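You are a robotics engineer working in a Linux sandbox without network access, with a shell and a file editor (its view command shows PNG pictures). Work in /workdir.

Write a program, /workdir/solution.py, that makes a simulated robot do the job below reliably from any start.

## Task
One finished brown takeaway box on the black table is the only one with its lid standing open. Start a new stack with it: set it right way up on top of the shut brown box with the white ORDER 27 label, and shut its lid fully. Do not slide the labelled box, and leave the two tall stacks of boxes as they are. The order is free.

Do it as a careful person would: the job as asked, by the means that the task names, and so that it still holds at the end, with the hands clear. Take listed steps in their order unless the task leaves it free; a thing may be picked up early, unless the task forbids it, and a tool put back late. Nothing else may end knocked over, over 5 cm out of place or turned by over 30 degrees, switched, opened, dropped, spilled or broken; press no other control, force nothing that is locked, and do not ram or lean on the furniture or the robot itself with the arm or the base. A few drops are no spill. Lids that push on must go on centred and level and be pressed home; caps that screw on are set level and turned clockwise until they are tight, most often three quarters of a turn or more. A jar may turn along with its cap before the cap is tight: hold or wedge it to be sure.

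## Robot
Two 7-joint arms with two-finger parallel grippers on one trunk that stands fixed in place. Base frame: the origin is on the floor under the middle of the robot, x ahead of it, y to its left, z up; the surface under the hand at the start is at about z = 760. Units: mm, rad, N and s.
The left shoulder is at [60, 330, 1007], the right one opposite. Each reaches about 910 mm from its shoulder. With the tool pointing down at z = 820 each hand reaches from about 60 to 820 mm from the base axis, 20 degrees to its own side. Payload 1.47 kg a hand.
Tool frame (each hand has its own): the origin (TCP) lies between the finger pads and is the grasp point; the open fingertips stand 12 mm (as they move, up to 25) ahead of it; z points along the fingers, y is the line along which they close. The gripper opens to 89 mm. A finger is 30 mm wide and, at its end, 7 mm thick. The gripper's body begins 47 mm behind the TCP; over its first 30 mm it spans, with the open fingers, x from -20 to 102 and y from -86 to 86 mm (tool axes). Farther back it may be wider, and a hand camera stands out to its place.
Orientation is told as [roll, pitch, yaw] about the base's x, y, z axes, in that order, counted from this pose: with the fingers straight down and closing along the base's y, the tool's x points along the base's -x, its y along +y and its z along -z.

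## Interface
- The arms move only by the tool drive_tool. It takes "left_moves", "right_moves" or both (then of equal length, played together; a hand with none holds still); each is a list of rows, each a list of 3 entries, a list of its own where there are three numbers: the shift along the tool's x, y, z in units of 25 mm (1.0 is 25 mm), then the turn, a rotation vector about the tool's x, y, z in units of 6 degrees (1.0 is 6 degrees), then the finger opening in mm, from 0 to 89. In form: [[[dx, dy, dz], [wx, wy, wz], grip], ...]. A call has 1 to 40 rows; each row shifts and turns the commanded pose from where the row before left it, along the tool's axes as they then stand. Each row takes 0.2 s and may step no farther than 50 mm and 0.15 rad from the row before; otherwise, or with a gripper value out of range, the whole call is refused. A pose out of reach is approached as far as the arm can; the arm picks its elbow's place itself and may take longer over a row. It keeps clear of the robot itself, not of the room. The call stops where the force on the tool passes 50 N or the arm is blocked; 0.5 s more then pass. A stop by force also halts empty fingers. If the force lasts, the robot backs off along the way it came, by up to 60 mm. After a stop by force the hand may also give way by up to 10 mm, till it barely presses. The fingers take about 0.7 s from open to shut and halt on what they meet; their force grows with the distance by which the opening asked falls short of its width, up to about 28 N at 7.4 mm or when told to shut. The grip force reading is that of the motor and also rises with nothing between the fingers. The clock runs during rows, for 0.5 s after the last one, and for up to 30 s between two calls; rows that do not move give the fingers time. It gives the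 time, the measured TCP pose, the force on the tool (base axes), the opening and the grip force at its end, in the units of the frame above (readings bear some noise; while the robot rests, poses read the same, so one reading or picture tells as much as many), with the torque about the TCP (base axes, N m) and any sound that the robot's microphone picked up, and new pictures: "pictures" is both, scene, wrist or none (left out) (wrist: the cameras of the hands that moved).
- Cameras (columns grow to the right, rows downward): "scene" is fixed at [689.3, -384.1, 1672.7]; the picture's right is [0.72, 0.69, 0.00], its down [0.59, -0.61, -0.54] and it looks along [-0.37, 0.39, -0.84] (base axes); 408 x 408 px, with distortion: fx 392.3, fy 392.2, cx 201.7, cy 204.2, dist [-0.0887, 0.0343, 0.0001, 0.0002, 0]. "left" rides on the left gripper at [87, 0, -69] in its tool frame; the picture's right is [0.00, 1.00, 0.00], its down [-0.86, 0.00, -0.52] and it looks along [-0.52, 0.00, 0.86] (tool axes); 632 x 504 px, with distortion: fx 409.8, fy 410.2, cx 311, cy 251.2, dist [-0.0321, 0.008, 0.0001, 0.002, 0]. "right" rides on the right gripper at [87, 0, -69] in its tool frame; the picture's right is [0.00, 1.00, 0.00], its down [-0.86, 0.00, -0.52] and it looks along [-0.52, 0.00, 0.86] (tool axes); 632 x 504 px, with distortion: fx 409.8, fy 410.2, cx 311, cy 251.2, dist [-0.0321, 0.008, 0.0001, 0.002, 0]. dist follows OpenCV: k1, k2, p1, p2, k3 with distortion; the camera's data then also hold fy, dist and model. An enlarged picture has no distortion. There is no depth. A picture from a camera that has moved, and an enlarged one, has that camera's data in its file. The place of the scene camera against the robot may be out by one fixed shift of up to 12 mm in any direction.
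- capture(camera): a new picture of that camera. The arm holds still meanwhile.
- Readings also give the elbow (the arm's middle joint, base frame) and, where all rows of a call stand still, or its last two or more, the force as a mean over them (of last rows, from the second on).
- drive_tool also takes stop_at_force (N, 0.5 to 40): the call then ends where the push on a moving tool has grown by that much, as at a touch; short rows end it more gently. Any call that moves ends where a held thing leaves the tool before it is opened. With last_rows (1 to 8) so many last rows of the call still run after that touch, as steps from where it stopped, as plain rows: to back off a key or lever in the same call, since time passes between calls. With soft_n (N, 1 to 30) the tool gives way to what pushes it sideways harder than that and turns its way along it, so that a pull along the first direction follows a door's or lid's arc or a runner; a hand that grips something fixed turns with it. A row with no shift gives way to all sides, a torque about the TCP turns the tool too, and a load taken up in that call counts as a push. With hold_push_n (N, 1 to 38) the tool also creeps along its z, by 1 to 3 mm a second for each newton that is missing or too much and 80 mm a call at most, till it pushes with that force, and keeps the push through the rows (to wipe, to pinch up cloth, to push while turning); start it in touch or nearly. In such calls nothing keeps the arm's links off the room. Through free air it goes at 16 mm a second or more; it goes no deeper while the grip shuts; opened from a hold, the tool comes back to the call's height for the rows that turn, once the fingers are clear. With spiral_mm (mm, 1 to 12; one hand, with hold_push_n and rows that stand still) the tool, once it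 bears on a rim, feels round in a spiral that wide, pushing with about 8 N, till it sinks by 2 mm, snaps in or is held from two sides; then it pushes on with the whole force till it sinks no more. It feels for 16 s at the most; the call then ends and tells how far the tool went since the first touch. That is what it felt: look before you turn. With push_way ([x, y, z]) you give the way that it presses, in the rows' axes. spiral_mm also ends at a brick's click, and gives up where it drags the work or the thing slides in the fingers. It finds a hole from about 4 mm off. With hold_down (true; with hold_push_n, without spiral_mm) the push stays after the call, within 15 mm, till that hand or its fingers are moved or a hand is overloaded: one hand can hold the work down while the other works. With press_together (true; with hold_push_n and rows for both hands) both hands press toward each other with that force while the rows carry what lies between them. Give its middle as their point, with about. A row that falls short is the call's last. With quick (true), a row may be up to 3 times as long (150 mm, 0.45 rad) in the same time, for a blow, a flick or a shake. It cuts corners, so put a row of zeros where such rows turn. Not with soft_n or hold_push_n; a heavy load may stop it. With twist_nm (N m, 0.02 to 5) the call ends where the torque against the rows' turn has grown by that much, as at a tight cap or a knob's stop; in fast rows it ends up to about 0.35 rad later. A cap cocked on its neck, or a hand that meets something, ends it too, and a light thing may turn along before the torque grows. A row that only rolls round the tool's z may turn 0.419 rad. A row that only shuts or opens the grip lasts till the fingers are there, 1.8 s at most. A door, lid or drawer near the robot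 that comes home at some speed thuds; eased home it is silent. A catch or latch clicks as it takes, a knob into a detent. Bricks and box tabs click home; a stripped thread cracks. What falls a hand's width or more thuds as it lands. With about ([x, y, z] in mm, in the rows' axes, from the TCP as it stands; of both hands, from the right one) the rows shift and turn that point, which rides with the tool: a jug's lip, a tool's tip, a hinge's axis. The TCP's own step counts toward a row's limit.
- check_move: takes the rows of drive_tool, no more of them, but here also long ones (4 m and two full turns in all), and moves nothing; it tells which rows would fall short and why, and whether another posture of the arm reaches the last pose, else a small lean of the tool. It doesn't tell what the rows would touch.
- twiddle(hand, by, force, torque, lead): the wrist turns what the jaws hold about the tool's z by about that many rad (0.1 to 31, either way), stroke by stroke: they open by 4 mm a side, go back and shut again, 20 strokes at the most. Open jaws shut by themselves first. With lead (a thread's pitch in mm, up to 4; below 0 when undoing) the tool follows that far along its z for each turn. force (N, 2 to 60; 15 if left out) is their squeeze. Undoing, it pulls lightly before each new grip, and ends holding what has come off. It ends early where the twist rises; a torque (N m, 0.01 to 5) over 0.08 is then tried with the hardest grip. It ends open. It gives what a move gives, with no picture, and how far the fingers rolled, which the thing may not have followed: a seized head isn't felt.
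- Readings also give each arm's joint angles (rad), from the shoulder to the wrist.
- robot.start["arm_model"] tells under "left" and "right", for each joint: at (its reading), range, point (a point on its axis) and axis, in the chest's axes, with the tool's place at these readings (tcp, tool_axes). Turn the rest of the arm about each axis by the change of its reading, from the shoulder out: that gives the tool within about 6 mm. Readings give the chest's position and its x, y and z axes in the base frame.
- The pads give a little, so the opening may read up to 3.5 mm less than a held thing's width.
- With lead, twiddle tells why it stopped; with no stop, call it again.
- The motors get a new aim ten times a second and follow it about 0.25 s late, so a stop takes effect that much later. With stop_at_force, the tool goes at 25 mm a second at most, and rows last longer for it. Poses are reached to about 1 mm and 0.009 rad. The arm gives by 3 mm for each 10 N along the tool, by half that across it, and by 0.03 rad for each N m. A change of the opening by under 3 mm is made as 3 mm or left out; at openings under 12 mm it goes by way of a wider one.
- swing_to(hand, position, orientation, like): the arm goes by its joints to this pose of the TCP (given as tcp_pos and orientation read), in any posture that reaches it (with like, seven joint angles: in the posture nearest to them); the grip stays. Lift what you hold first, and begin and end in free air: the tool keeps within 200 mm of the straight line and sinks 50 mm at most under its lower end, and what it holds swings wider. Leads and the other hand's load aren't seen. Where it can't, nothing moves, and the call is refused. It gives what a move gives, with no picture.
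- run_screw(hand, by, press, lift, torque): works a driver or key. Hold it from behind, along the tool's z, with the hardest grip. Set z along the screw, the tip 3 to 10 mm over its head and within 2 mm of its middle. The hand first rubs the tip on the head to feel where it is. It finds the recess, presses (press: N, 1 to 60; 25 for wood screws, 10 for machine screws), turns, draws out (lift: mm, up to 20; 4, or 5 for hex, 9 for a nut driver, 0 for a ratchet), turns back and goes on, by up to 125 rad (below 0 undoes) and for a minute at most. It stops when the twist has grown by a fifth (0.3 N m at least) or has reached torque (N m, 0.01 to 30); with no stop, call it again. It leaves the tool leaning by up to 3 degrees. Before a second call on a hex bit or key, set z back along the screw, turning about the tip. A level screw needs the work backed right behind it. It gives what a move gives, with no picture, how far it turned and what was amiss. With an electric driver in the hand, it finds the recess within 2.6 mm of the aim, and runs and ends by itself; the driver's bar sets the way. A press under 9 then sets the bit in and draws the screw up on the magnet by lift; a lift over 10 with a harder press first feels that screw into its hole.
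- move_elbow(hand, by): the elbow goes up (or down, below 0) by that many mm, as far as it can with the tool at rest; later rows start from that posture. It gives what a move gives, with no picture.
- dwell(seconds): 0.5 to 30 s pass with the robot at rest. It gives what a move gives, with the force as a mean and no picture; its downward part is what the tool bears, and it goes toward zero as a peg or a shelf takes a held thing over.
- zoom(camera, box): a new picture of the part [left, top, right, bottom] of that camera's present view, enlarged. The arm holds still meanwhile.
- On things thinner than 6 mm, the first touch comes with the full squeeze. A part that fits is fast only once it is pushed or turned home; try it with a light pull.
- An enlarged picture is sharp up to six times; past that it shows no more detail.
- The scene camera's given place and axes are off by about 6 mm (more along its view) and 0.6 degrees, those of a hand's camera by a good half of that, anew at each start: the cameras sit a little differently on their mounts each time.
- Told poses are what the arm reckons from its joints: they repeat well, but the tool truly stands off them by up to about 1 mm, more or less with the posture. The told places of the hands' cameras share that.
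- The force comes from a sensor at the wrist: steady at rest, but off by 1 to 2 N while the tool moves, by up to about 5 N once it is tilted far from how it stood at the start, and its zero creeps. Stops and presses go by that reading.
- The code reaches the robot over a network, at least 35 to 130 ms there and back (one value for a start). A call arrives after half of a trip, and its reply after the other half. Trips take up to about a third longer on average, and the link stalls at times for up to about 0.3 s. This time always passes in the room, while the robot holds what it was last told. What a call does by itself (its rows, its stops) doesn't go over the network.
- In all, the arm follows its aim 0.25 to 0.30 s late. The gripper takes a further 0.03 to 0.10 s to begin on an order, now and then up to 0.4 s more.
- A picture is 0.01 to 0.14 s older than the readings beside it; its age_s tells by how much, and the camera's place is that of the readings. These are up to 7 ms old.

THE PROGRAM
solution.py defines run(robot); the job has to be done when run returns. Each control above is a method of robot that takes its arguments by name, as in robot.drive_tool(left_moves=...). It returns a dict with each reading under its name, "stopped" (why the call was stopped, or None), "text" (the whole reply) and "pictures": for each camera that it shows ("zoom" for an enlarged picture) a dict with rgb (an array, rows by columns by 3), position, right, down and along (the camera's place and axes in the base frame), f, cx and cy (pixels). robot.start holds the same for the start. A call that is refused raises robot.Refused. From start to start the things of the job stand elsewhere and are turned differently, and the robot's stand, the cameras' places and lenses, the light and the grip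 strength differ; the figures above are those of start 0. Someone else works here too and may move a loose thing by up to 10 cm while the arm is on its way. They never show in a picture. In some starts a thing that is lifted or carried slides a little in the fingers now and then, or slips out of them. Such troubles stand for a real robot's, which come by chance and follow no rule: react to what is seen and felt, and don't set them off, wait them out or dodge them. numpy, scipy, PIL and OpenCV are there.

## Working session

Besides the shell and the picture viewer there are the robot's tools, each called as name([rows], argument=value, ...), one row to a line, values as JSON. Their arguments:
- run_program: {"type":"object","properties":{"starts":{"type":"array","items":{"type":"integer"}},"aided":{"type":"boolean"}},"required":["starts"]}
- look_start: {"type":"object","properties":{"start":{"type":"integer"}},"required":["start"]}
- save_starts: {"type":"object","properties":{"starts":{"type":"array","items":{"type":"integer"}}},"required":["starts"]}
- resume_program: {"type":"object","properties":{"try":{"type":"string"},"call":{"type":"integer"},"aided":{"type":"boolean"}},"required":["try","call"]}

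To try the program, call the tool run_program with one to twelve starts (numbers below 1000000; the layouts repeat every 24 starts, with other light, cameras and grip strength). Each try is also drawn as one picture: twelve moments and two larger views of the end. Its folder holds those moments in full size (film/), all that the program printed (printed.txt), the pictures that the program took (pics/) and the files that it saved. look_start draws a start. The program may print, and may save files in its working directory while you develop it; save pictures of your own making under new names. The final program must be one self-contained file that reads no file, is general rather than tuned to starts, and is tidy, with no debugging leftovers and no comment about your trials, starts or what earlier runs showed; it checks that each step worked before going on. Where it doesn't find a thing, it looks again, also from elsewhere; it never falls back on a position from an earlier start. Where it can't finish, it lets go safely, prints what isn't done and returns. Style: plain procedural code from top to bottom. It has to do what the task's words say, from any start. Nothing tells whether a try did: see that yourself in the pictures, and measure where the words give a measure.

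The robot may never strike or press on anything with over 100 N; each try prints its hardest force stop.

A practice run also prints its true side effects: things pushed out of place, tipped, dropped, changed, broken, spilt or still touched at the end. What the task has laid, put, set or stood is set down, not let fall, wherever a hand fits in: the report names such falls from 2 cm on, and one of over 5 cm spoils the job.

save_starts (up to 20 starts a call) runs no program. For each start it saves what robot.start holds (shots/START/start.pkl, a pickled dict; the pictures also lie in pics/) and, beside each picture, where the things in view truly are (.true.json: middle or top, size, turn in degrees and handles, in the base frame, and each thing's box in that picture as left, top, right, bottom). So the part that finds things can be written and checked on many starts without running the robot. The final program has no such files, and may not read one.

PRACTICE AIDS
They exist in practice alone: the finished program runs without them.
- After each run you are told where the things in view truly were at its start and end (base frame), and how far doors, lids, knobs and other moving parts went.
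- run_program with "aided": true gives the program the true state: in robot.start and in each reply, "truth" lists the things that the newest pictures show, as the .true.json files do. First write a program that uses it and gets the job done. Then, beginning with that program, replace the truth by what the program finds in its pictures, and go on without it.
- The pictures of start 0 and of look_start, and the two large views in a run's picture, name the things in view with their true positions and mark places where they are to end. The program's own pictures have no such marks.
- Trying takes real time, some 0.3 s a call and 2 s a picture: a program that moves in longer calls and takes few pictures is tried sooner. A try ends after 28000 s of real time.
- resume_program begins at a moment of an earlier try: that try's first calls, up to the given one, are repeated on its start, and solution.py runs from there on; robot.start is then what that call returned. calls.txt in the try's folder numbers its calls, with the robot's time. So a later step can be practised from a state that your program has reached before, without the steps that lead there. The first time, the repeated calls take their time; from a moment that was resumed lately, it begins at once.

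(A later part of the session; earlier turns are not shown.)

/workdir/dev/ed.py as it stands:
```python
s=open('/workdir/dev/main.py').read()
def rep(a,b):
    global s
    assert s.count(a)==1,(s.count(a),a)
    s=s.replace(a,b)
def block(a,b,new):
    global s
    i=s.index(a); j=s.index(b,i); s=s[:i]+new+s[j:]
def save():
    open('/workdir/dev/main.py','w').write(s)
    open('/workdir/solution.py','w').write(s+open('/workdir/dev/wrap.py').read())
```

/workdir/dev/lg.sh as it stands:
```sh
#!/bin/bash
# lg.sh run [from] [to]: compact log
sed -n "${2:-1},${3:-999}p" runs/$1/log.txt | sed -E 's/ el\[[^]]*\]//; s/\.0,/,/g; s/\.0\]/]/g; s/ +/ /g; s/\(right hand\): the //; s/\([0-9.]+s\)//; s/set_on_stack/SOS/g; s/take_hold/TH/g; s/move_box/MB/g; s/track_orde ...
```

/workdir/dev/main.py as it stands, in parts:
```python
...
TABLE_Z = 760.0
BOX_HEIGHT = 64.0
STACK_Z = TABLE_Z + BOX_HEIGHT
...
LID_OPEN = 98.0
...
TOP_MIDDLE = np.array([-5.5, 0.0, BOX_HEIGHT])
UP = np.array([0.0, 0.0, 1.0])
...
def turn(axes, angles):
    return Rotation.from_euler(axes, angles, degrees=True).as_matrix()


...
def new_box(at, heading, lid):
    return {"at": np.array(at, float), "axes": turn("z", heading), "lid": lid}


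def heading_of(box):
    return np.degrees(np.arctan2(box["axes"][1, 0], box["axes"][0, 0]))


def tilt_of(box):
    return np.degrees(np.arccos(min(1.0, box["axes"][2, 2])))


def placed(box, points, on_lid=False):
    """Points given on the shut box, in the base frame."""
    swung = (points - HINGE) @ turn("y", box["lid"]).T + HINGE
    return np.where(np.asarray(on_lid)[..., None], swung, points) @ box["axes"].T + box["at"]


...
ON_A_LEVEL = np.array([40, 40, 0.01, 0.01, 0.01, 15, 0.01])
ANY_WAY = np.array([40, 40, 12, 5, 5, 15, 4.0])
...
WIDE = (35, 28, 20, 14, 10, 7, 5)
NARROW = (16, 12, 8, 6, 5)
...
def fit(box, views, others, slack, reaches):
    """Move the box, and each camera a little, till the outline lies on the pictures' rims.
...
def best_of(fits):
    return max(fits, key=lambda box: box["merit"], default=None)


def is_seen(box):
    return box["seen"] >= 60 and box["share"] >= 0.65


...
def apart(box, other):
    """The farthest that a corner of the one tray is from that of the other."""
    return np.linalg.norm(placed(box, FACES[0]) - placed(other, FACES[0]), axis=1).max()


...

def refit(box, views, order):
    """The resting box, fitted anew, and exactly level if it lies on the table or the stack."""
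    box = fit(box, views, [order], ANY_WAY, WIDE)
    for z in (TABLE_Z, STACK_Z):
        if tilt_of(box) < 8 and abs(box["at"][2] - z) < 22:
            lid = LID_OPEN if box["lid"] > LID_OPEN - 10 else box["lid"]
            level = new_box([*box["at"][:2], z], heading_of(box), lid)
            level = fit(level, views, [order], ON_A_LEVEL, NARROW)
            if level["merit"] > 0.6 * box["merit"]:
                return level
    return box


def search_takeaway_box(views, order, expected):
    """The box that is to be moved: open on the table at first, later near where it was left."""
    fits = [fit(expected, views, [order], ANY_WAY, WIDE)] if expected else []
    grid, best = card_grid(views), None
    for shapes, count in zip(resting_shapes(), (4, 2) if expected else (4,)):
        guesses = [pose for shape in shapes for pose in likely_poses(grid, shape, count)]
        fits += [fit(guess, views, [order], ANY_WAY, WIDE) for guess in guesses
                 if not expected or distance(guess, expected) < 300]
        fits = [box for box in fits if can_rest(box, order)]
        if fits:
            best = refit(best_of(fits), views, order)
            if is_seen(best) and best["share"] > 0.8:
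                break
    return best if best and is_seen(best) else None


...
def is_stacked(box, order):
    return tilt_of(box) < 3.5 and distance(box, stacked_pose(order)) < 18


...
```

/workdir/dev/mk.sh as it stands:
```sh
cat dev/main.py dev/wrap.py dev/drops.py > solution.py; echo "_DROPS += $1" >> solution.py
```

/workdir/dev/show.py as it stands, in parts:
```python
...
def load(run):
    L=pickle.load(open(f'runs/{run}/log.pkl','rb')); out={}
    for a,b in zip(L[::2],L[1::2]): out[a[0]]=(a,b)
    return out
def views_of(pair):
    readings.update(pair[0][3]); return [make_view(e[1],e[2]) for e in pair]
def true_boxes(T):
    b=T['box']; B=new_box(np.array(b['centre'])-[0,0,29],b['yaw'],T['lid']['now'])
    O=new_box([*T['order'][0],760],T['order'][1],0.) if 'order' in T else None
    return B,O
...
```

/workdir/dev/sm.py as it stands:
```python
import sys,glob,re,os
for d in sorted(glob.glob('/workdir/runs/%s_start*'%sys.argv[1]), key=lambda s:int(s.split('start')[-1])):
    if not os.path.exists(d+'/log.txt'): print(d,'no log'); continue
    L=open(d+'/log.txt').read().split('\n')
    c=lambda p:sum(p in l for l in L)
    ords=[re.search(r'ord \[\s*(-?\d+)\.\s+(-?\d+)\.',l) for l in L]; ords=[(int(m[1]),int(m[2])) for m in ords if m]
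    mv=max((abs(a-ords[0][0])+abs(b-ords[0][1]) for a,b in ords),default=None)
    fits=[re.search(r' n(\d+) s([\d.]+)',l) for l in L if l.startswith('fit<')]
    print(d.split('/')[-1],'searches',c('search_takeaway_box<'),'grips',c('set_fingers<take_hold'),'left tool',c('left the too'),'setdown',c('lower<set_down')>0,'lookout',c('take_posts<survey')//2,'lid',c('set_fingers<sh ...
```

run_program(starts=[108,132,136,144,114,128,137,146,19,21,22,23], aided=true)

```text
start 108: the program ran to its end; ended at 161 s after 122 calls; force stops 0; side effects: none; picture: runs/021_start108/film.png
truly, at the start (base frame, mm): takeaway box middle [620.0, -231.0, 789.0], turned 90.0 degrees; order box middle [610.0, 209.0, 789.0], turned -75.0 degrees; box lid middle [620.0, -50.0, 874.0], turned to 98.0 degrees (shut 0.0, open 98.0)
truly, at the end (base frame, mm): takeaway box middle [609.0, 217.0, 853.0], turned 105.0 degrees; order box middle [610.0, 209.0, 789.0], turned -75.0 degrees; box lid middle [560.0, 390.0, 939.0], turned to 98.0 degrees (shut 0.0, open 98.0); box lid middle [554.0, 700.0, 1065.0], turned to -0.0 degrees (shut 0.0, open 98.0); box lid middle [561.0, 715.0, 1130.0], turned to -0.0 degrees (shut 0.0, open 98.0); takeaway box middle [557.0, 715.0, 1111.0], turned 180.0 degrees; takeaway box middle [551.0, 700.0, 1046.0], turned 180.0 degrees; box lid middle [571.0, 697.0, 1001.0], turned to -0.0 degrees (shut 0.0, open 98.0); takeaway box middle [567.0, 697.0, 982.0], turned 176.0 degrees; box lid middle [609.0, 213.0, 808.0], turned to -0.0 degrees (shut 0.0, open 98.0); box lid middle [570.0, 706.0, 936.0], turned to -0.0 degrees (shut 0.0, open 98.0)
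truly, parts that move: box lid turns from 0 (shut) to 98 (open) degrees: 98 at the start, 98 to 98 on the way, 98 at the end; tray right corner tab turns from 90 (shut) to 0 (open) degrees: -0.1 at the start, -0.1 to -0.1 on the way, -0.1 at the end; tray right corner tab turns from 90 (shut) to 0 (open) degrees: -0 at the start, -0 to -0 on the way, -0 at the end; tray right corner tab turns from 90 (shut) to 0 (open) degrees: -0 at the start, -0 to -0 on the way, -0 at the end; tray right corner tab turns from 90 (shut) to 0 (open) degrees: -0 at the start, -0 to -0 on the way, -0 at the end; tray right corner tab turns from 90 (shut) to 0 (open) degrees: 0.3 at the start, 0.3 to 0.3 on the way, 0.3 at the end; tray right corner tab turns from 90 (shut) to 0 (open) degrees: 0.3 at the start, 0.3 to 0.3 on the way, 0.3 at the end; tray right corner tab turns from 90 (shut) to 0 (open) degrees: -0 at the start, -0 to -0 on the way, -0 at the end
Not done: the box is not stacked and shut; its lid is not shut

start 132: the program ran to its end; ended at 156 s after 112 calls; force stops 0; side effects: none; picture: runs/021_start132/film.png
truly, at the start (base frame, mm): takeaway box middle [620.0, -231.0, 789.0], turned 90.0 degrees; order box middle [610.0, 209.0, 789.0], turned -75.0 degrees; box lid middle [620.0, -50.0, 874.0], turned to 98.0 degrees (shut 0.0, open 98.0); box lid middle [609.0, 213.0, 808.0], turned to -0.0 degrees (shut 0.0, open 98.0)
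truly, at the end (base frame, mm): takeaway box middle [608.0, 216.0, 853.0], turned 105.0 degrees; order box middle [610.0, 209.0, 789.0], turned -75.0 degrees; box lid middle [561.0, 390.0, 939.0], turned to 98.0 degrees (shut 0.0, open 98.0); box lid middle [554.0, 700.0, 1065.0], turned to -0.0 degrees (shut 0.0, open 98.0); box lid middle [561.0, 715.0, 1130.0], turned to -0.0 degrees (shut 0.0, open 98.0); takeaway box middle [557.0, 715.0, 1111.0], turned 180.0 degrees; takeaway box middle [551.0, 700.0, 1046.0], turned 180.0 degrees; box lid middle [571.0, 697.0, 1001.0], turned to -0.0 degrees (shut 0.0, open 98.0); takeaway box middle [567.0, 697.0, 982.0], turned 176.0 degrees; box lid middle [609.0, 213.0, 808.0], turned to -0.0 degrees (shut 0.0, open 98.0); box lid middle [570.0, 706.0, 936.0], turned to -0.0 degrees (shut 0.0, open 98.0)
truly, parts that move: box lid turns from 0 (shut) to 98 (open) degrees: 98 at the start, 98 to 98 on the way, 98 at the end; box lid turns from 0 (shut) to 98 (open) degrees: -0 at the start, -0 to -0 on the way, -0 at the end; box lid turns from 0 (shut) to 98 (open) degrees: 98 at the start, 98 to 98 on the way, 98 at the end; tray right corner tab turns from 90 (shut) to 0 (open) degrees: -0.1 at the start, -0.1 to -0.1 on the way, -0.1 at the end; tray right corner tab turns from 90 (shut) to 0 (open) degrees: -0 at the start, -0 to -0 on the way, -0 at the end; tray right corner tab turns from 90 (shut) to 0 (open) degrees: -0 at the start, -0 to -0 on the way, -0 at the end; tray right corner tab turns from 90 (shut) to 0 (open) degrees: -0 at the start, -0 to -0 on the way, -0 at the end; tray right corner tab turns from 90 (shut) to 0 (open) degrees: 0.3 at the start, 0.3 to 0.3 on the way, 0.3 at the end
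Not done: the box is not stacked and shut; its lid is not shut

start 136: the program ran to its end; ended at 85 s after 55 calls; force stops 0; side effects: none; picture: runs/021_start136/film.png
truly, at the start (base frame, mm): takeaway box middle [520.0, -81.0, 789.0], turned 90.0 degrees; box lid middle [520.0, 100.0, 874.0], turned to 98.0 degrees (shut 0.0, open 98.0); box lid middle [500.0, 284.0, 808.0], turned to -0.0 degrees (shut 0.0, open 98.0)
truly, at the end (base frame, mm): takeaway box middle [499.0, 285.0, 853.0], turned 90.0 degrees; box lid middle [499.0, 281.0, 872.0], turned to -0.0 degrees (shut 0.0, open 98.0); box lid middle [500.0, 284.0, 808.0], turned to -0.0 degrees (shut 0.0, open 98.0); box lid middle [455.0, 850.0, 1065.0], turned to -0.0 degrees (shut 0.0, open 98.0)
truly, parts that move: box lid turns from 0 (shut) to 98 (open) degrees: 98 at the start, 98 to 98 on the way, 98 at the end; box lid turns from 0 (shut) to 98 (open) degrees: -0 at the start, -0 to -0 on the way, -0 at the end; box lid turns from 0 (shut) to 98 (open) degrees: 98 at the start, 98 to 98 on the way, 98 at the end; tray right corner tab turns from 90 (shut) to 0 (open) degrees: -0.1 at the start, -0.1 to -0.1 on the way, -0.1 at the end; tray right corner tab turns from 90 (shut) to 0 (open) degrees: -0 at the start, -0 to -0 on the way, -0 at the end; tray right corner tab turns from 90 (shut) to 0 (open) degrees: -0 at the start, -0 to -0 on the way, -0 at the end; tray right corner tab turns from 90 (shut) to 0 (open) degrees: -0 at the start, -0 to -0 on the way, -0 at the end; tray right corner tab turns from 90 (shut) to 0 (open) degrees: 0.3 at the start, 0.3 to 0.3 on the way, 0.3 at the end
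Done: the box stands on the labelled box with its lid shut.

start 144: the program ran to its end; ended at 82 s after 55 calls; force stops 0; side effects: none; picture: runs/021_start144/film.png
truly, at the start (base frame, mm): takeaway box middle [470.0, -131.0, 789.0], turned 90.0 degrees; box lid middle [470.0, 50.0, 874.0], turned to 98.0 degrees (shut 0.0, open 98.0); box lid middle [450.0, 234.0, 808.0], turned to -0.0 degrees (shut 0.0, open 98.0); sleeve of 6 oz foam cups middle [659.0, -428.0, 975.0], turned -90.0 degrees
truly, at the end (base frame, mm): takeaway box middle [449.0, 234.0, 853.0], turned 89.0 degrees; box lid middle [449.0, 230.0, 872.0], turned to -0.0 degrees (shut 0.0, open 98.0); box lid middle [450.0, 234.0, 808.0], turned to -0.0 degrees (shut 0.0, open 98.0)
truly, parts that move: box lid turns from 0 (shut) to 98 (open) degrees: 98 at the start, 98 to 98 on the way, 98 at the end; box lid turns from 0 (shut) to 98 (open) degrees: -0 at the start, -0 to -0 on the way, -0 at the end; box lid turns from 0 (shut) to 98 (open) degrees: 98 at the start, 98 to 98 on the way, 98 at the end; tray right corner tab turns from 90 (shut) to 0 (open) degrees: -0.1 at the start, -0.1 to -0.1 on the way, -0.1 at the end; tray right corner tab turns from 90 (shut) to 0 (open) degrees: -0 at the start, -0 to -0 on the way, -0 at the end; tray right corner tab turns from 90 (shut) to 0 (open) degrees: -0 at the start, -0 to -0 on the way, -0 at the end; tray right corner tab turns from 90 (shut) to 0 (open) degrees: -0 at the start, -0 to -0 on the way, -0 at the end; tray right corner tab turns from 90 (shut) to 0 (open) degrees: 0.3 at the start, 0.3 to 0.3 on the way, 0.3 at the end
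Done: the box stands on the labelled box with its lid shut.

start 114: the program ran to its end; ended at 80 s after 55 calls; force stops 0; side effects: none; picture: runs/021_start114/film.png
truly, at the start (base frame, mm): takeaway box middle [470.0, -181.0, 789.0], turned 90.0 degrees; box lid middle [470.0, 0.0, 874.0], turned to 98.0 degrees (shut 0.0, open 98.0); box lid middle [450.0, 184.0, 808.0], turned to -0.0 degrees (shut 0.0, open 98.0)
truly, at the end (base frame, mm): takeaway box middle [450.0, 186.0, 853.0], turned 89.0 degrees; box lid middle [450.0, 182.0, 872.0], turned to -0.0 degrees (shut 0.0, open 98.0); box lid middle [450.0, 184.0, 808.0], turned to -0.0 degrees (shut 0.0, open 98.0); box lid middle [404.0, 750.0, 1065.0], turned to -0.0 degrees (shut 0.0, open 98.0)
truly, parts that move: box lid turns from 0 (shut) to 98 (open) degrees: 98 at the start, 98 to 98 on the way, 98 at the end; box lid turns from 0 (shut) to 98 (open) degrees: -0 at the start, -0 to -0 on the way, -0 at the end; box lid turns from 0 (shut) to 98 (open) degrees: 98 at the start, 98 to 98 on the way, 98 at the end; tray right corner tab turns from 90 (shut) to 0 (open) degrees: -0.1 at the start, -0.1 to -0.1 on the way, -0.1 at the end; tray right corner tab turns from 90 (shut) to 0 (open) degrees: -0 at the start, -0 to -0 on the way, -0 at the end; tray right corner tab turns from 90 (shut) to 0 (open) degrees: -0 at the start, -0 to -0 on the way, -0 at the end; tray right corner tab turns from 90 (shut) to 0 (open) degrees: 0.3 at the start, 0.3 to 0.3 on the way, 0.3 at the end; tray right corner tab turns from 90 (shut) to 0 (open) degrees: -0 at the start, -0 to -0 on the way, -0 at the end
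Done: the box stands on the labelled box with its lid shut.

start 128: the program ran to its end; ended at 102 s after 72 calls; force stops 0; side effects: none; picture: runs/021_start128/film.png
truly, at the start (base frame, mm): takeaway box middle [570.0, -131.0, 789.0], turned 90.0 degrees; order box middle [550.0, 230.0, 789.0], turned -90.0 degrees; box lid middle [570.0, 50.0, 874.0], turned to 98.0 degrees (shut 0.0, open 98.0); box lid middle [550.0, 234.0, 808.0], turned to -0.0 degrees (shut 0.0, open 98.0)
truly, at the end (base frame, mm): takeaway box middle [549.0, 233.0, 853.0], turned 89.0 degrees; order box middle [550.0, 230.0, 789.0], turned -90.0 degrees; box lid middle [549.0, 229.0, 872.0], turned to -0.0 degrees (shut 0.0, open 98.0); box lid middle [550.0, 234.0, 808.0], turned to -0.0 degrees (shut 0.0, open 98.0)
truly, parts that move: box lid turns from 0 (shut) to 98 (open) degrees: 98 at the start, 98 to 98 on the way, 98 at the end; box lid turns from 0 (shut) to 98 (open) degrees: -0 at the start, -0 to -0 on the way, -0 at the end; box lid turns from 0 (shut) to 98 (open) degrees: 98 at the start, 98 to 98 on the way, 98 at the end; tray right corner tab turns from 90 (shut) to 0 (open) degrees: -0.1 at the start, -0.1 to -0.1 on the way, -0.1 at the end; tray right corner tab turns from 90 (shut) to 0 (open) degrees: -0 at the start, -0 to -0 on the way, -0 at the end; tray right corner tab turns from 90 (shut) to 0 (open) degrees: -0 at the start, -0 to -0 on the way, -0 at the end; tray right corner tab turns from 90 (shut) to 0 (open) degrees: -0 at the start, -0 to -0 on the way, -0 at the end; tray right corner tab turns from 90 (shut) to 0 (open) degrees: 0.3 at the start, 0.3 to 0.3 on the way, 0.3 at the end
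Done: the box stands on the labelled box with its lid shut.

start 137: the program ran to its end; ended at 85 s after 55 calls; force stops 0; side effects: none; picture: runs/021_start137/film.png
truly, at the start (base frame, mm): takeaway box middle [570.0, -80.0, 789.0], turned 90.0 degrees; order box middle [504.0, 286.0, 789.0], turned 164.0 degrees; box lid middle [570.0, 100.0, 874.0], turned to 98.0 degrees (shut 0.0, open 98.0)
truly, at the end (base frame, mm): takeaway box middle [507.0, 281.0, 853.0], turned 74.0 degrees; box lid middle [506.0, 278.0, 872.0], turned to -0.0 degrees (shut 0.0, open 98.0); box lid middle [508.0, 285.0, 808.0], turned to -0.0 degrees (shut 0.0, open 98.0)
truly, parts that move: box lid turns from 0 (shut) to 98 (open) degrees: 98 at the start, 98 to 98 on the way, 98 at the end; box lid turns from 0 (shut) to 98 (open) degrees: 98 at the start, 98 to 98 on the way, 98 at the end; box lid turns from 0 (shut) to 98 (open) degrees: -0 at the start, -0 to -0 on the way, -0 at the end; tray right corner tab turns from 90 (shut) to 0 (open) degrees: -0.1 at the start, -0.1 to -0.1 on the way, -0.1 at the end; tray right corner tab turns from 90 (shut) to 0 (open) degrees: -0 at the start, -0 to -0 on the way, -0 at the end; tray right corner tab turns from 90 (shut) to 0 (open) degrees: -0 at the start, -0 to -0 on the way, -0 at the end; tray right corner tab turns from 90 (shut) to 0 (open) degrees: -0 at the start, -0 to -0 on the way, -0 at the end; tray right corner tab turns from 90 (shut) to 0 (open) degrees: 0.3 at the start, 0.3 to 0.3 on the way, 0.3 at the end
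Done: the box stands on the labelled box with its lid shut.

start 146: the program ran to its end; ended at 80 s after 55 calls; force stops 0; side effects: none; picture: runs/021_start146/film.png
truly, at the start (base frame, mm): takeaway box middle [520.0, -81.0, 789.0], turned 90.0 degrees; box lid middle [520.0, 100.0, 874.0], turned to 98.0 degrees (shut 0.0, open 98.0)
truly, at the end (base frame, mm): takeaway box middle [521.0, 248.0, 853.0], turned 86.0 degrees; box lid middle [520.0, 245.0, 872.0], turned to -0.0 degrees (shut 0.0, open 98.0); box lid middle [523.0, 253.0, 808.0], turned to -0.0 degrees (shut 0.0, open 98.0)
truly, parts that move: box lid turns from 0 (shut) to 98 (open) degrees: 98 at the start, 98 to 98 on the way, 98 at the end; box lid turns from 0 (shut) to 98 (open) degrees: 98 at the start, 98 to 98 on the way, 98 at the end; box lid turns from 0 (shut) to 98 (open) degrees: -0 at the start, -0 to -0 on the way, -0 at the end; tray right corner tab turns from 90 (shut) to 0 (open) degrees: -0.1 at the start, -0.1 to -0.1 on the way, -0.1 at the end; tray right corner tab turns from 90 (shut) to 0 (open) degrees: -0 at the start, -0 to -0 on the way, -0 at the end; tray right corner tab turns from 90 (shut) to 0 (open) degrees: -0 at the start, -0 to -0 on the way, -0 at the end; tray right corner tab turns from 90 (shut) to 0 (open) degrees: -0 at the start, -0 to -0 on the way, -0 at the end; tray right corner tab turns from 90 (shut) to 0 (open) degrees: 0.3 at the start, 0.3 to 0.3 on the way, 0.3 at the end
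Done: the box stands on the labelled box with its lid shut.

start 19: the program ran to its end; ended at 82 s after 55 calls; force stops 0; side effects: none; picture: runs/021_start19/film.png
truly, at the start (base frame, mm): takeaway box middle [570.0, -181.0, 789.0], turned 90.0 degrees; order box middle [550.0, 180.0, 789.0], turned -90.0 degrees; box lid middle [570.0, 0.0, 874.0], turned to 98.0 degrees (shut 0.0, open 98.0)
truly, at the end (base frame, mm): takeaway box middle [549.0, 184.0, 853.0], turned 89.0 degrees; order box middle [550.0, 180.0, 789.0], turned -90.0 degrees; box lid middle [549.0, 180.0, 872.0], turned to -0.0 degrees (shut 0.0, open 98.0); box lid middle [550.0, 184.0, 808.0], turned to -0.0 degrees (shut 0.0, open 98.0)
truly, parts that move: box lid turns from 0 (shut) to 98 (open) degrees: 98 at the start, 98 to 98 on the way, 98 at the end; tray right corner tab turns from 90 (shut) to 0 (open) degrees: -0.1 at the start, -0.1 to -0.1 on the way, -0.1 at the end; tray right corner tab turns from 90 (shut) to 0 (open) degrees: -0 at the start, -0 to -0 on the way, -0 at the end; tray right corner tab turns from 90 (shut) to 0 (open) degrees: -0 at the start, -0 to -0 on the way, -0 at the end; tray right corner tab turns from 90 (shut) to 0 (open) degrees: -0 at the start, -0 to -0 on the way, -0 at the end; tray right corner tab turns from 90 (shut) to 0 (open) degrees: 0.3 at the start, 0.3 to 0.3 on the way, 0.3 at the end; tray right corner tab turns from 90 (shut) to 0 (open) degrees: 0.3 at the start, 0.3 to 0.3 on the way, 0.3 at the end; tray right corner tab turns from 90 (shut) to 0 (open) degrees: -0 at the start, -0 to -0 on the way, -0 at the end
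Done: the box stands on the labelled box with its lid shut.

start 21: the program ran to its end; ended at 83 s after 55 calls; force stops 0; side effects: none; picture: runs/021_start21/film.png
truly, at the start (base frame, mm): takeaway box middle [570.0, -181.0, 789.0], turned 90.0 degrees; box lid middle [570.0, 0.0, 874.0], turned to 98.0 degrees (shut 0.0, open 98.0); box lid middle [550.0, 184.0, 808.0], turned to -0.0 degrees (shut 0.0, open 98.0)
truly, at the end (base frame, mm): takeaway box middle [549.0, 185.0, 853.0], turned 90.0 degrees; box lid middle [549.0, 181.0, 872.0], turned to -0.0 degrees (shut 0.0, open 98.0); box lid middle [550.0, 184.0, 808.0], turned to -0.0 degrees (shut 0.0, open 98.0)
truly, parts that move: box lid turns from 0 (shut) to 98 (open) degrees: 98 at the start, 98 to 98 on the way, 98 at the end; box lid turns from 0 (shut) to 98 (open) degrees: -0 at the start, -0 to -0 on the way, -0 at the end; box lid turns from 0 (shut) to 98 (open) degrees: 98 at the start, 98 to 98 on the way, 98 at the end; tray right corner tab turns from 90 (shut) to 0 (open) degrees: -0.1 at the start, -0.1 to -0.1 on the way, -0.1 at the end; tray right corner tab turns from 90 (shut) to 0 (open) degrees: -0 at the start, -0 to -0 on the way, -0 at the end; tray right corner tab turns from 90 (shut) to 0 (open) degrees: -0 at the start, -0 to -0 on the way, -0 at the end; tray right corner tab turns from 90 (shut) to 0 (open) degrees: 0.3 at the start, 0.3 to 0.3 on the way, 0.3 at the end; tray right corner tab turns from 90 (shut) to 0 (open) degrees: -0 at the start, -0 to -0 on the way, -0 at the end
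Done: the box stands on the labelled box with its lid shut.

start 22: the program ran to its end; ended at 85 s after 55 calls; force stops 0; side effects: none; picture: runs/021_start22/film.png
truly, at the start (base frame, mm): takeaway box middle [520.0, -181.0, 789.0], turned 90.0 degrees; order box middle [500.0, 180.0, 789.0], turned -90.0 degrees; box lid middle [520.0, 0.0, 874.0], turned to 98.0 degrees (shut 0.0, open 98.0); box lid middle [500.0, 184.0, 808.0], turned to -0.0 degrees (shut 0.0, open 98.0)
truly, at the end (base frame, mm): takeaway box middle [501.0, 184.0, 853.0], turned 90.0 degrees; box lid middle [501.0, 180.0, 872.0], turned to -0.0 degrees (shut 0.0, open 98.0); box lid middle [500.0, 184.0, 808.0], turned to -0.0 degrees (shut 0.0, open 98.0)
truly, parts that move: box lid turns from 0 (shut) to 98 (open) degrees: 98 at the start, 98 to 98 on the way, 98 at the end; box lid turns from 0 (shut) to 98 (open) degrees: -0 at the start, -0 to -0 on the way, -0 at the end; box lid turns from 0 (shut) to 98 (open) degrees: 98 at the start, 98 to 98 on the way, 98 at the end; tray right corner tab turns from 90 (shut) to 0 (open) degrees: -0.1 at the start, -0.1 to -0.1 on the way, -0.1 at the end; tray right corner tab turns from 90 (shut) to 0 (open) degrees: -0 at the start, -0 to -0 on the way, -0 at the end; tray right corner tab turns from 90 (shut) to 0 (open) degrees: -0 at the start, -0 to -0 on the way, -0 at the end; tray right corner tab turns from 90 (shut) to 0 (open) degrees: -0 at the start, -0 to -0 on the way, -0 at the end; tray right corner tab turns from 90 (shut) to 0 (open) degrees: 0.3 at the start, 0.3 to 0.3 on the way, 0.3 at the end
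Done: the box stands on the labelled box with its lid shut.

start 23: the program ran to its end; ended at 111 s after 84 calls; force stops 0; side effects: none; picture: runs/021_start23/film.png
truly, at the start (base frame, mm): takeaway box middle [570.0, -181.0, 789.0], turned 90.0 degrees; order box middle [550.0, 180.0, 789.0], turned -90.0 degrees; box lid middle [570.0, 0.0, 874.0], turned to 98.0 degrees (shut 0.0, open 98.0); box lid middle [550.0, 184.0, 808.0], turned to -0.0 degrees (shut 0.0, open 98.0)
truly, at the end (base frame, mm): takeaway box middle [550.0, 184.0, 853.0], turned 89.0 degrees; box lid middle [550.0, 180.0, 872.0], turned to -0.0 degrees (shut 0.0, open 98.0); box lid middle [550.0, 184.0, 808.0], turned to -0.0 degrees (shut 0.0, open 98.0)
truly, parts that move: box lid turns from 0 (shut) to 98 (open) degrees: 98 at the start, 98 to 98 on the way, 98 at the end; box lid turns from 0 (shut) to 98 (open) degrees: -0 at the start, -0 to -0 on the way, -0 at the end; box lid turns from 0 (shut) to 98 (open) degrees: 98 at the start, 98 to 98 on the way, 98 at the end; tray right corner tab turns from 90 (shut) to 0 (open) degrees: -0.1 at the start, -0.1 to -0.1 on the way, -0.1 at the end; tray right corner tab turns from 90 (shut) to 0 (open) degrees: -0 at the start, -0 to -0 on the way, -0 at the end; tray right corner tab turns from 90 (shut) to 0 (open) degrees: -0 at the start, -0 to -0 on the way, -0 at the end; tray right corner tab turns from 90 (shut) to 0 (open) degrees: -0 at the start, -0 to -0 on the way, -0 at the end; tray right corner tab turns from 90 (shut) to 0 (open) degrees: 0.3 at the start, 0.3 to 0.3 on the way, 0.3 at the end
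Done: the box stands on the labelled box with its lid shut.
```

```bash
cd /workdir; python dev/sm.py 021; grep -n "shut_lid\|r move_box\|l move_box" runs/021_start108/log.txt | head -12 | cut -c1-260; grep -h "shut_lid" runs/011_start36/log.txt | cut -c1-200
```

```text
021_start19 searches 3 grips 1 left tool 0 setdown False lookout 0 lid 1 carry stops 0 order moved 0 min n/s 67 0.97
021_start21 searches 3 grips 1 left tool 0 setdown False lookout 0 lid 1 carry stops 0 order moved 0 min n/s 65 0.97
021_start22 searches 3 grips 1 left tool 0 setdown False lookout 0 lid 1 carry stops 0 order moved 0 min n/s 67 0.97
021_start23 searches 4 grips 2 left tool 1 setdown False lookout 0 lid 1 carry stops 0 order moved 0 min n/s 64 0.96
021_start108 searches 12 grips 1 left tool 0 setdown False lookout 1 lid 8 carry stops 0 order moved 1 min n/s 54 0.97
021_start114 searches 3 grips 1 left tool 0 setdown False lookout 0 lid 1 carry stops 0 order moved 1 min n/s 65 0.98
021_start128 searches 5 grips 1 left tool 0 setdown False lookout 1 lid 1 carry stops 0 order moved 0 min n/s 68 0.99
021_start132 searches 11 grips 1 left tool 0 setdown False lookout 0 lid 9 carry stops 0 order moved 1 min n/s 74 0.96
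021_start136 searches 3 grips 1 left tool 0 setdown False lookout 0 lid 1 carry stops 0 order moved 0 min n/s 64 0.97
021_start137 searches 3 grips 1 left tool 0 setdown False lookout 0 lid 1 carry stops 0 order moved 0 min n/s 61 0.97
021_start144 searches 3 grips 1 left tool 0 setdown False lookout 0 lid 1 carry stops 0 order moved 0 min n/s 66 0.98
021_start146 searches 3 grips 1 left tool 0 setdown False lookout 0 lid 1 carry stops 0 order moved 0 min n/s 66 0.96
11: #13 r move_box t14 [ 516. -299. 1066.] w60.0 F[0.2, -1.0, -0.4] el[  93. -373. 1300.]  
59: #63 l move_box t82 [ 442.  358. 1171.] w88.8 F[0.2, 1.1, 0.4] el[  43.  356. 1303.]  
60: #64 r move_box t85 [ 442.   -5. 1193.] w88.8 F[0.4, -1.3, -0.8] el[ 103. -396. 1294.]  
63: #67 l shut_lid t89 [ 543.  461. 1158.] w0.0 F[-0.2, 0.2, 0.0] el[ 152.  343. 1290.]  
64:refit<shut_lid: [602.5 217.6 842.6] h103.1 t10.3 l96.1 n92 s0.78 (0.0s) || T [609.0, 217.0, 853.0] 105.0 tilt 0 lid 98.0 ord [610. 209.]
65: #70 l shut_lid t93 [ 444.  362. 1172.] w0.0 F[0.1, 1.1, 0.1] el[  45.  360. 1303.]  
66: #71 l set_fingers<shut_lid t94 [ 444.  362. 1172.] w88.8 F[0.5, 1.2, 0.1] el[  45.  360. 1303.]  
69: #74 l shut_lid t98 [ 542.  460. 1159.] w0.0 F[-0.5, -0.1, 0.2] el[ 152.  341. 1290.]  
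70:refit<shut_lid: [601.9 217.6 844.2] h102.9 t9.9 l96.7 n91 s0.82 (0.0s) || T [609.0, 217.0, 853.0] 105.0 tilt 0 lid 98.0 ord [610. 209.]
71: #77 l shut_lid t102 [ 444.  362. 1171.] w0.0 F[0.5, 1.2, 0.2] el[  45.  358. 1303.]  
72: #78 l set_fingers<shut_lid t104 [ 444.  362. 1171.] w88.8 F[0.2, 1.3, 0.0] el[  45.  358. 1303.]  
75: #81 l shut_lid t108 [ 541.  460. 1158.] w0.0 F[-0.3, -0.2, 0.4] el[ 151.  342. 1290.]  
 #57 l shut_lid t70 [ 546.  462. 1159.] w0.0 F[0.0, 0.3, 0.8] el[ 162.  332. 1287.]  
refit<shut_lid: [607.  218.3 853. ] h104.1 t0.0 l95.1 n92 s0.92 (0.1s) || T [610.0, 211.0, 853.0] 104.0 tilt 0 lid 98.0 ord [610. 209.]
 #60 l shut_lid t72 [ 550.  448. 1059.] w0.0 F[0.1, 0.1, -0.1] el[ 138.  334. 1294.]  
 #61 l shut_lid t79 [628. 144. 934.] w0.0 F[0.0, 0.0, -0.1] el[ 217.  238. 1243.]  
 #62 l shut_lid t82 [629. 144. 912.] w0.0 F[0.4, -0.1, 0.7] el[ 221.  233. 1238.] 10 (left hand): the force on the tool changed by as much as  
 #63 l shut_lid t86 [ 442.  360. 1230.] w0.0 F[0.2, 0.0, -0.6] el[  62.  372. 1302.]  
 #64 l set_fingers<shut_lid t87 [ 441.  360. 1230.] w88.8 F[0.2, 0.3, -0.1] el[  62.  372. 1302.]  
```

```bash
cd /workdir; python dev/t5.py 021_start108 68; cp dev/v.png /tmp/a.png; grep "refit<shut" runs/021_start132/log.txt | head -2 | cut -c1-150; grep -n "l shut_lid" runs/021_start132/log.txt | head -1 | cut -c1-40; grep -h "refit<shut" runs/017*/log.txt runs/021_start{19,21,22,23,114,128,136,137,144,146}/log.txt | sed -E 's/.*\] h/h/; s/\(.*//' | tr '\n' ';'
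```

```text
order [610.9 208.8 760. ] h-74.3 t0.0 l-0.0 n82 s0.99 m62 sh[ 0.  0.  0. -0.  0. -0.]
any [607.3 217.4 814.3] h103.0 t10.5 l95.9 n93 s0.79 m58 sh[ 1.  0. -0. -1. -0.  1.]
refit [607.3 217.4 814.3] h103.0 t10.5 l95.9 n93 s0.79 m58 sh[ 1.  0. -0. -1. -0.  1.]
lvl [608.5 216.6 824. ] h105.3 t0.0 l98.0 n103 s0.88 m75 sh[ 1.  1.  0. -1. -1.  2.]
refit<shut_lid: [604.8 214.2 846.7] h103.1 t10.1 l96.8 n94 s0.80 (0.0s) || T [608.0, 216.0, 853.0] 105.0 tilt 0 lid 98.0 ord [610. 209.]
refit<shut_lid: [601.  216.  853.2] h102.2 t10.3 l98.0 n83 s0.74 (0.0s) || T [608.0, 216.0, 853.0] 105.0 tilt 0 lid 98.0 ord [610. 209.]
48: #50 l shut_lid t70 [ 543.  460. 1158
h90.1 t0.0 l98.0 n124 s0.93 ;h89.5 t0.0 l98.0 n126 s1.00 ;h88.2 t0.0 l98.0 n129 s0.99 ;h89.6 t0.0 l98.0 n123 s1.00 ;h89.9 t0.0 l98.0 n122 s0.95 ;h89.6 t0.0 l98.0 n124 s0.99 ;h88.6 t0.0 l98.0 n110 s0.96 ;h89.6 t0.0 l98.0 n122 s0.97 ;h89.9 t0.0 l98.0 n123 s0.99 ;h89.7 t0.0 l98.0 n120 s0.98 ;h88.8 t0.0 l98.0 n126 s0.98 ;h89.6 t0.0 l98.0 n119 s0.95 ;h88.9 t0.0 l98.0 n120 s0.97 ;h89.5 t0.0 l98.0 n121 s1.00 ;h89.8 t0.0 l98.0 n123 s0.98 ;h88.9 t0.0 l98.0 n124 s0.98 ;h89.1 t0.0 l98.0 n105 s0.96 ;h89.0 t0.0 l98.0 n123 s0.97 ;h90.3 t0.0 l98.0 n121 s0.88 ;h74.0 t0.0 l98.0 n93 s0.97 ;h89.0 t0.0 l98.0 n126 s0.95 ;h85.9 t0.0 l98.0 n107 s0.95 ;Traceback (most recent call last):
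  File "/workdir/dev/t5.py", line 10, in <module>
    print('search',f(search_takeaway_box(V,O,B)))
                   ~^^^^^^^^^^^^^^^^^^^^^^^^^^^^
  File "/workdir/dev/t5.py", line 7, in <lambda>
    f=lambda b:'%s h%.1f t%.1f l%.1f n%s s%.2f m%.0f sh%s'%(np.round(b['at'],1),heading_of(b),tilt_of(b),b['lid'],b['seen'],b['share'],b['merit'],np.round(b['shifts'].ravel()))
                                                                     ~^^^^^^
TypeError: 'NoneType' object is not subscriptable
```

View /workdir/dev/v.png

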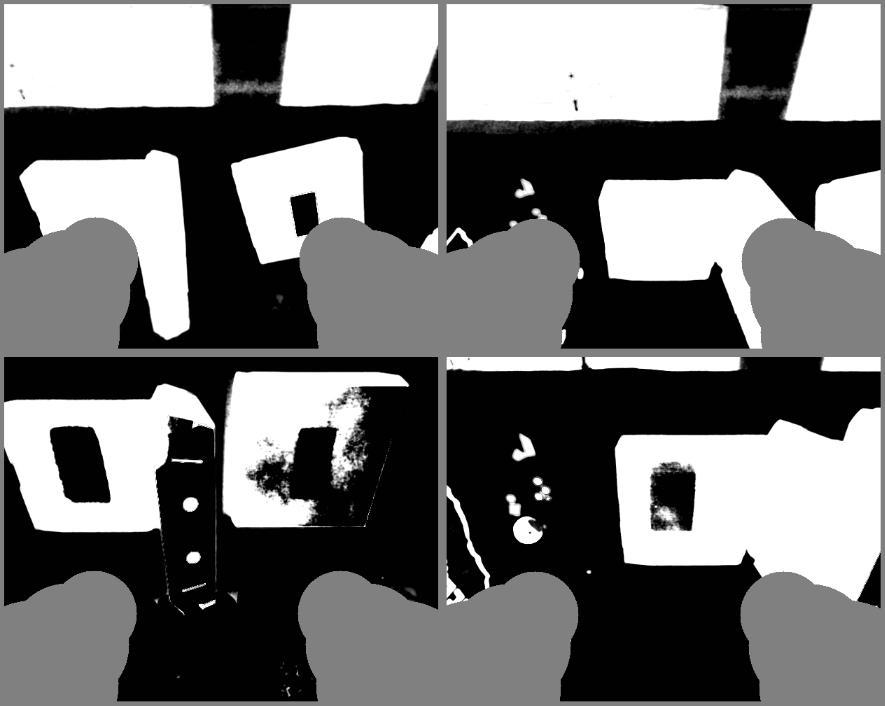

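```bash
cd /workdir; sed -i "s/^print('search',f(search_takeaway_box(V,O,B)))/sr=search_takeaway_box(V,O,B); print('search',sr and f(sr))/; s/^ims=\[\]/r=fit(B,V,[O],ON_A_LEVEL,NARROW) if len(sys.argv)>3 else r\nims=[]/" dev/t5.py; python dev/t5.py 021_start108 68 lvl
```

```text
order [610.9 208.8 760. ] h-74.3 t0.0 l-0.0 n82 s0.99 m62 sh[ 0.  0.  0. -0.  0. -0.]
any [607.3 217.4 814.3] h103.0 t10.5 l95.9 n93 s0.79 m58 sh[ 1.  0. -0. -1. -0.  1.]
refit [607.3 217.4 814.3] h103.0 t10.5 l95.9 n93 s0.79 m58 sh[ 1.  0. -0. -1. -0.  1.]
lvl [608.5 216.6 824. ] h105.3 t0.0 l98.0 n103 s0.88 m75 sh[ 1.  1.  0. -1. -1.  2.]
search None
```

View /workdir/dev/v.png

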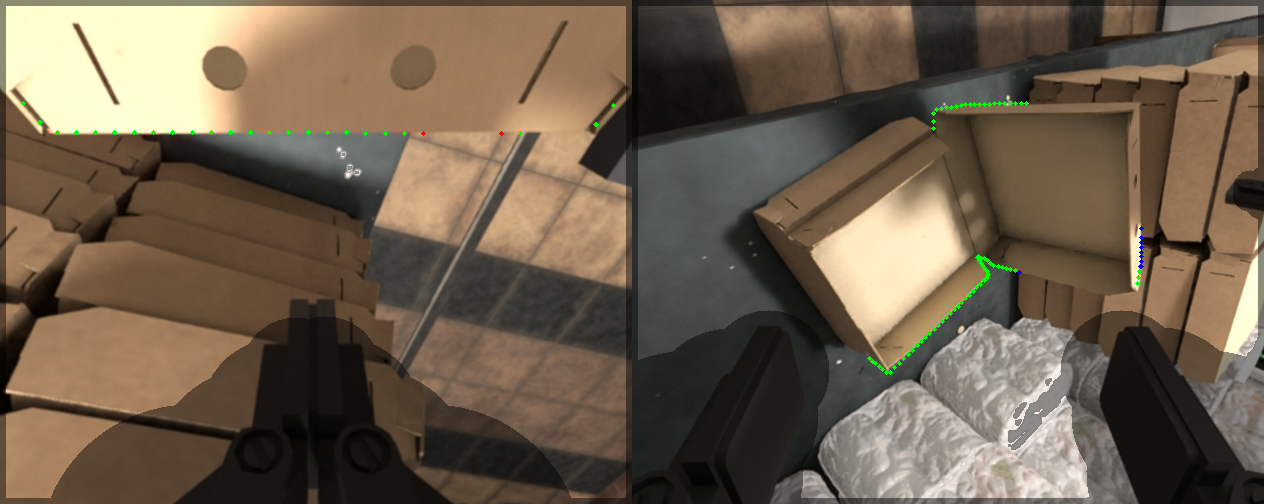

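```bash
cd /workdir; cat > /tmp/e.py <<'EOF'
import sys; sys.path.insert(0,'dev')
from ed import *
block('def refit(', 'def search_takeaway_box', '''def refit(box, views, order):
    """The resting box, fitted anew, and exactly level if it lies on the table or the stack."""
    free = fit(box, views, [order], ANY_WAY, WIDE)
    guesses = [new_box([*near["at"][:2], z], heading_of(near),
                       LID_OPEN if near["lid"] > LID_OPEN - 10 else near["lid"])
               for near in (box, free) for z in (TABLE_Z, STACK_Z)
               if tilt_of(near) < 8 and abs(near["at"][2] - z) < 25]
    level = best_of(fit(guess, views, [order], ON_A_LEVEL, NARROW) for guess in guesses)
    return level if level and level["merit"] > 0.6 * free["merit"] else free


''')
rep('fits = [fit(expected, views, [order], ANY_WAY, WIDE)] if expected else []','fits = [refit(expected, views, order)] if expected else []')
save()
EOF
python /tmp/e.py
cat > dev/t7.py <<'EOF'
"""replay all refit / search calls of logged runs with the current code, against the truth"""
import os; os.environ['OMP_NUM_THREADS']='1'; os.environ['OPENBLAS_NUM_THREADS']='1'
import sys,glob,re; sys.path.insert(0,'dev')
from show import *
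from multiprocessing import Pool
cv2.setNumThreads(1)
def one(run):
    P=load(run); L=open(f'runs/{run}/log.txt').read().split('\n'); out=[]; n=0; k=0
    keys=sorted(P); kinds=[]
    for l in L:
        if l.startswith('refit<') or l.startswith('fit<set') or l.startswith('search_takeaway_box<'): kinds.append(l.split(':')[0])
    if len(kinds)!=len(keys): return [(run,'skip',len(kinds),len(keys))]
    for kind,n in zip(kinds,keys):
        T=P[n][1][4]
        if kind.startswith('fit') or 'order' not in T or T['box']['tilt']>0 or n==1: continue
        V=views_of(P[n]); B,O=true_boxes(T)
        rs=np.random.RandomState(n); G={**B,'at':B['at']+np.r_[rs.uniform(-7,7,2),0],'axes':turn('z',rs.uniform(-1.5,1.5))@B['axes']}
        if kind.startswith('refit'): R=refit(G,V,O)
        else: R=search_takeaway_box(V,O,G)
        if R is None: out.append((run,n,kind,'none')); continue
        e=apart(R,B); good=is_seen(R) and e<15 and abs(R['lid']-B['lid'])<5 and tilt_of(R)<1
        out.append((run,n,kind,'ok' if good else 'BAD',round(e),round(tilt_of(R),1),round(R['lid']-B['lid'],1),R['seen'],round(R['share'],2)))
    return out
runs=[r.split('/')[1] for a in sys.argv[1:] for r in sorted(glob.glob(f'runs/{a}*'))]
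R=sum(Pool().map(one,runs),[])
for r in R:
    if r[3]!='ok': print(*r)
for kind in sorted({r[2] for r in R if r[3]=='ok'}):
    A=np.array([r[4:] for r in R if r[3]=='ok' and r[2]==kind]); print(kind,len(A),'max',A.max(0),'min',A.min(0))
EOF
python dev/t7.py 016 017 021
```

```text
017_start7 8 refit<take_hold BAD 80 0.0 0.0 147 0.93
refit<shut_lid 41 max [ 10.   0.  -0. 133.   1.] min [ 1.    0.   -0.   92.    0.87]
refit<take_hold 167 max [ 12.   0.   0. 319.   1.] min [ 1.    0.    0.   73.    0.96]
search_takeaway_box<survey 90 max [ 14.    0.    1.2 311.    1. ] min [  1.     0.    -1.1  132.     0.83]
```

```bash
cd /workdir; bash dev/lg.sh 017_start7 6 12 | cut -c1-140; cat > /tmp/e.py <<'EOF'
import sys; sys.path.insert(0,'dev')
from ed import *
block('def is_stacked(', '# ---------------------------------------------------------------- carrying', '''def is_stacked(box, order):
    offset = placed(box, TOP_MIDDLE) - placed(order, TOP_MIDDLE) - BOX_HEIGHT * UP
    twist = (heading_of(box) - heading_of(order) + 45) % 90 - 45
    return tilt_of(box) < 3.5 and np.linalg.norm(offset) < 18 and abs(twist) < 7


''')
save()
EOF
python /tmp/e.py; sh dev/mk.sh "[(275,15,12),(245,-10,-10),(210,10,8),(150,0,-8),(50,0,5)]"
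```

```text
refit<TH: [ 471.4 -130.9 789. ] h90.4 t0.0 l98.0 n313 s1.00  || T [470, -131, 789] 90.0 tilt 0 lid 98.0 ord [450. 230.]
 #7 r TH<MB t8 [ 365. -159. 890.] w59.9 F[0.1, -0.1, -0.1] 
refit<TH: [ 458. -130.5 789. ] h87.0 t0.0 l98.0 n147 s0.93  || T [409, -113, 789] 76.0 tilt 0 lid 98.0 ord [450. 230.]
 #10 r TH<MB t10 [ 353. -112. 845.] w59.9 F[-0.3, 0.3, -0.2] 
refit<TH: [ 403.9 -112.9 789. ] h74.0 t0.0 l98.0 n154 s0.98  || T [401, -110, 789] 74.0 tilt 0 lid 98.0 ord [450. 230.]
 #13 r MB t14 [ 364. -199. 1066.] w59.9 F[-0.4, -0.1, -0.2] 
SEARCH<survey: [ 403.2 -111. 789. ] h74.2 t0.0 l98.0 n260 s0.99  || T [401, -110, 789] 74.0 tilt 0 lid 98.0 ord [450. 230.]
```

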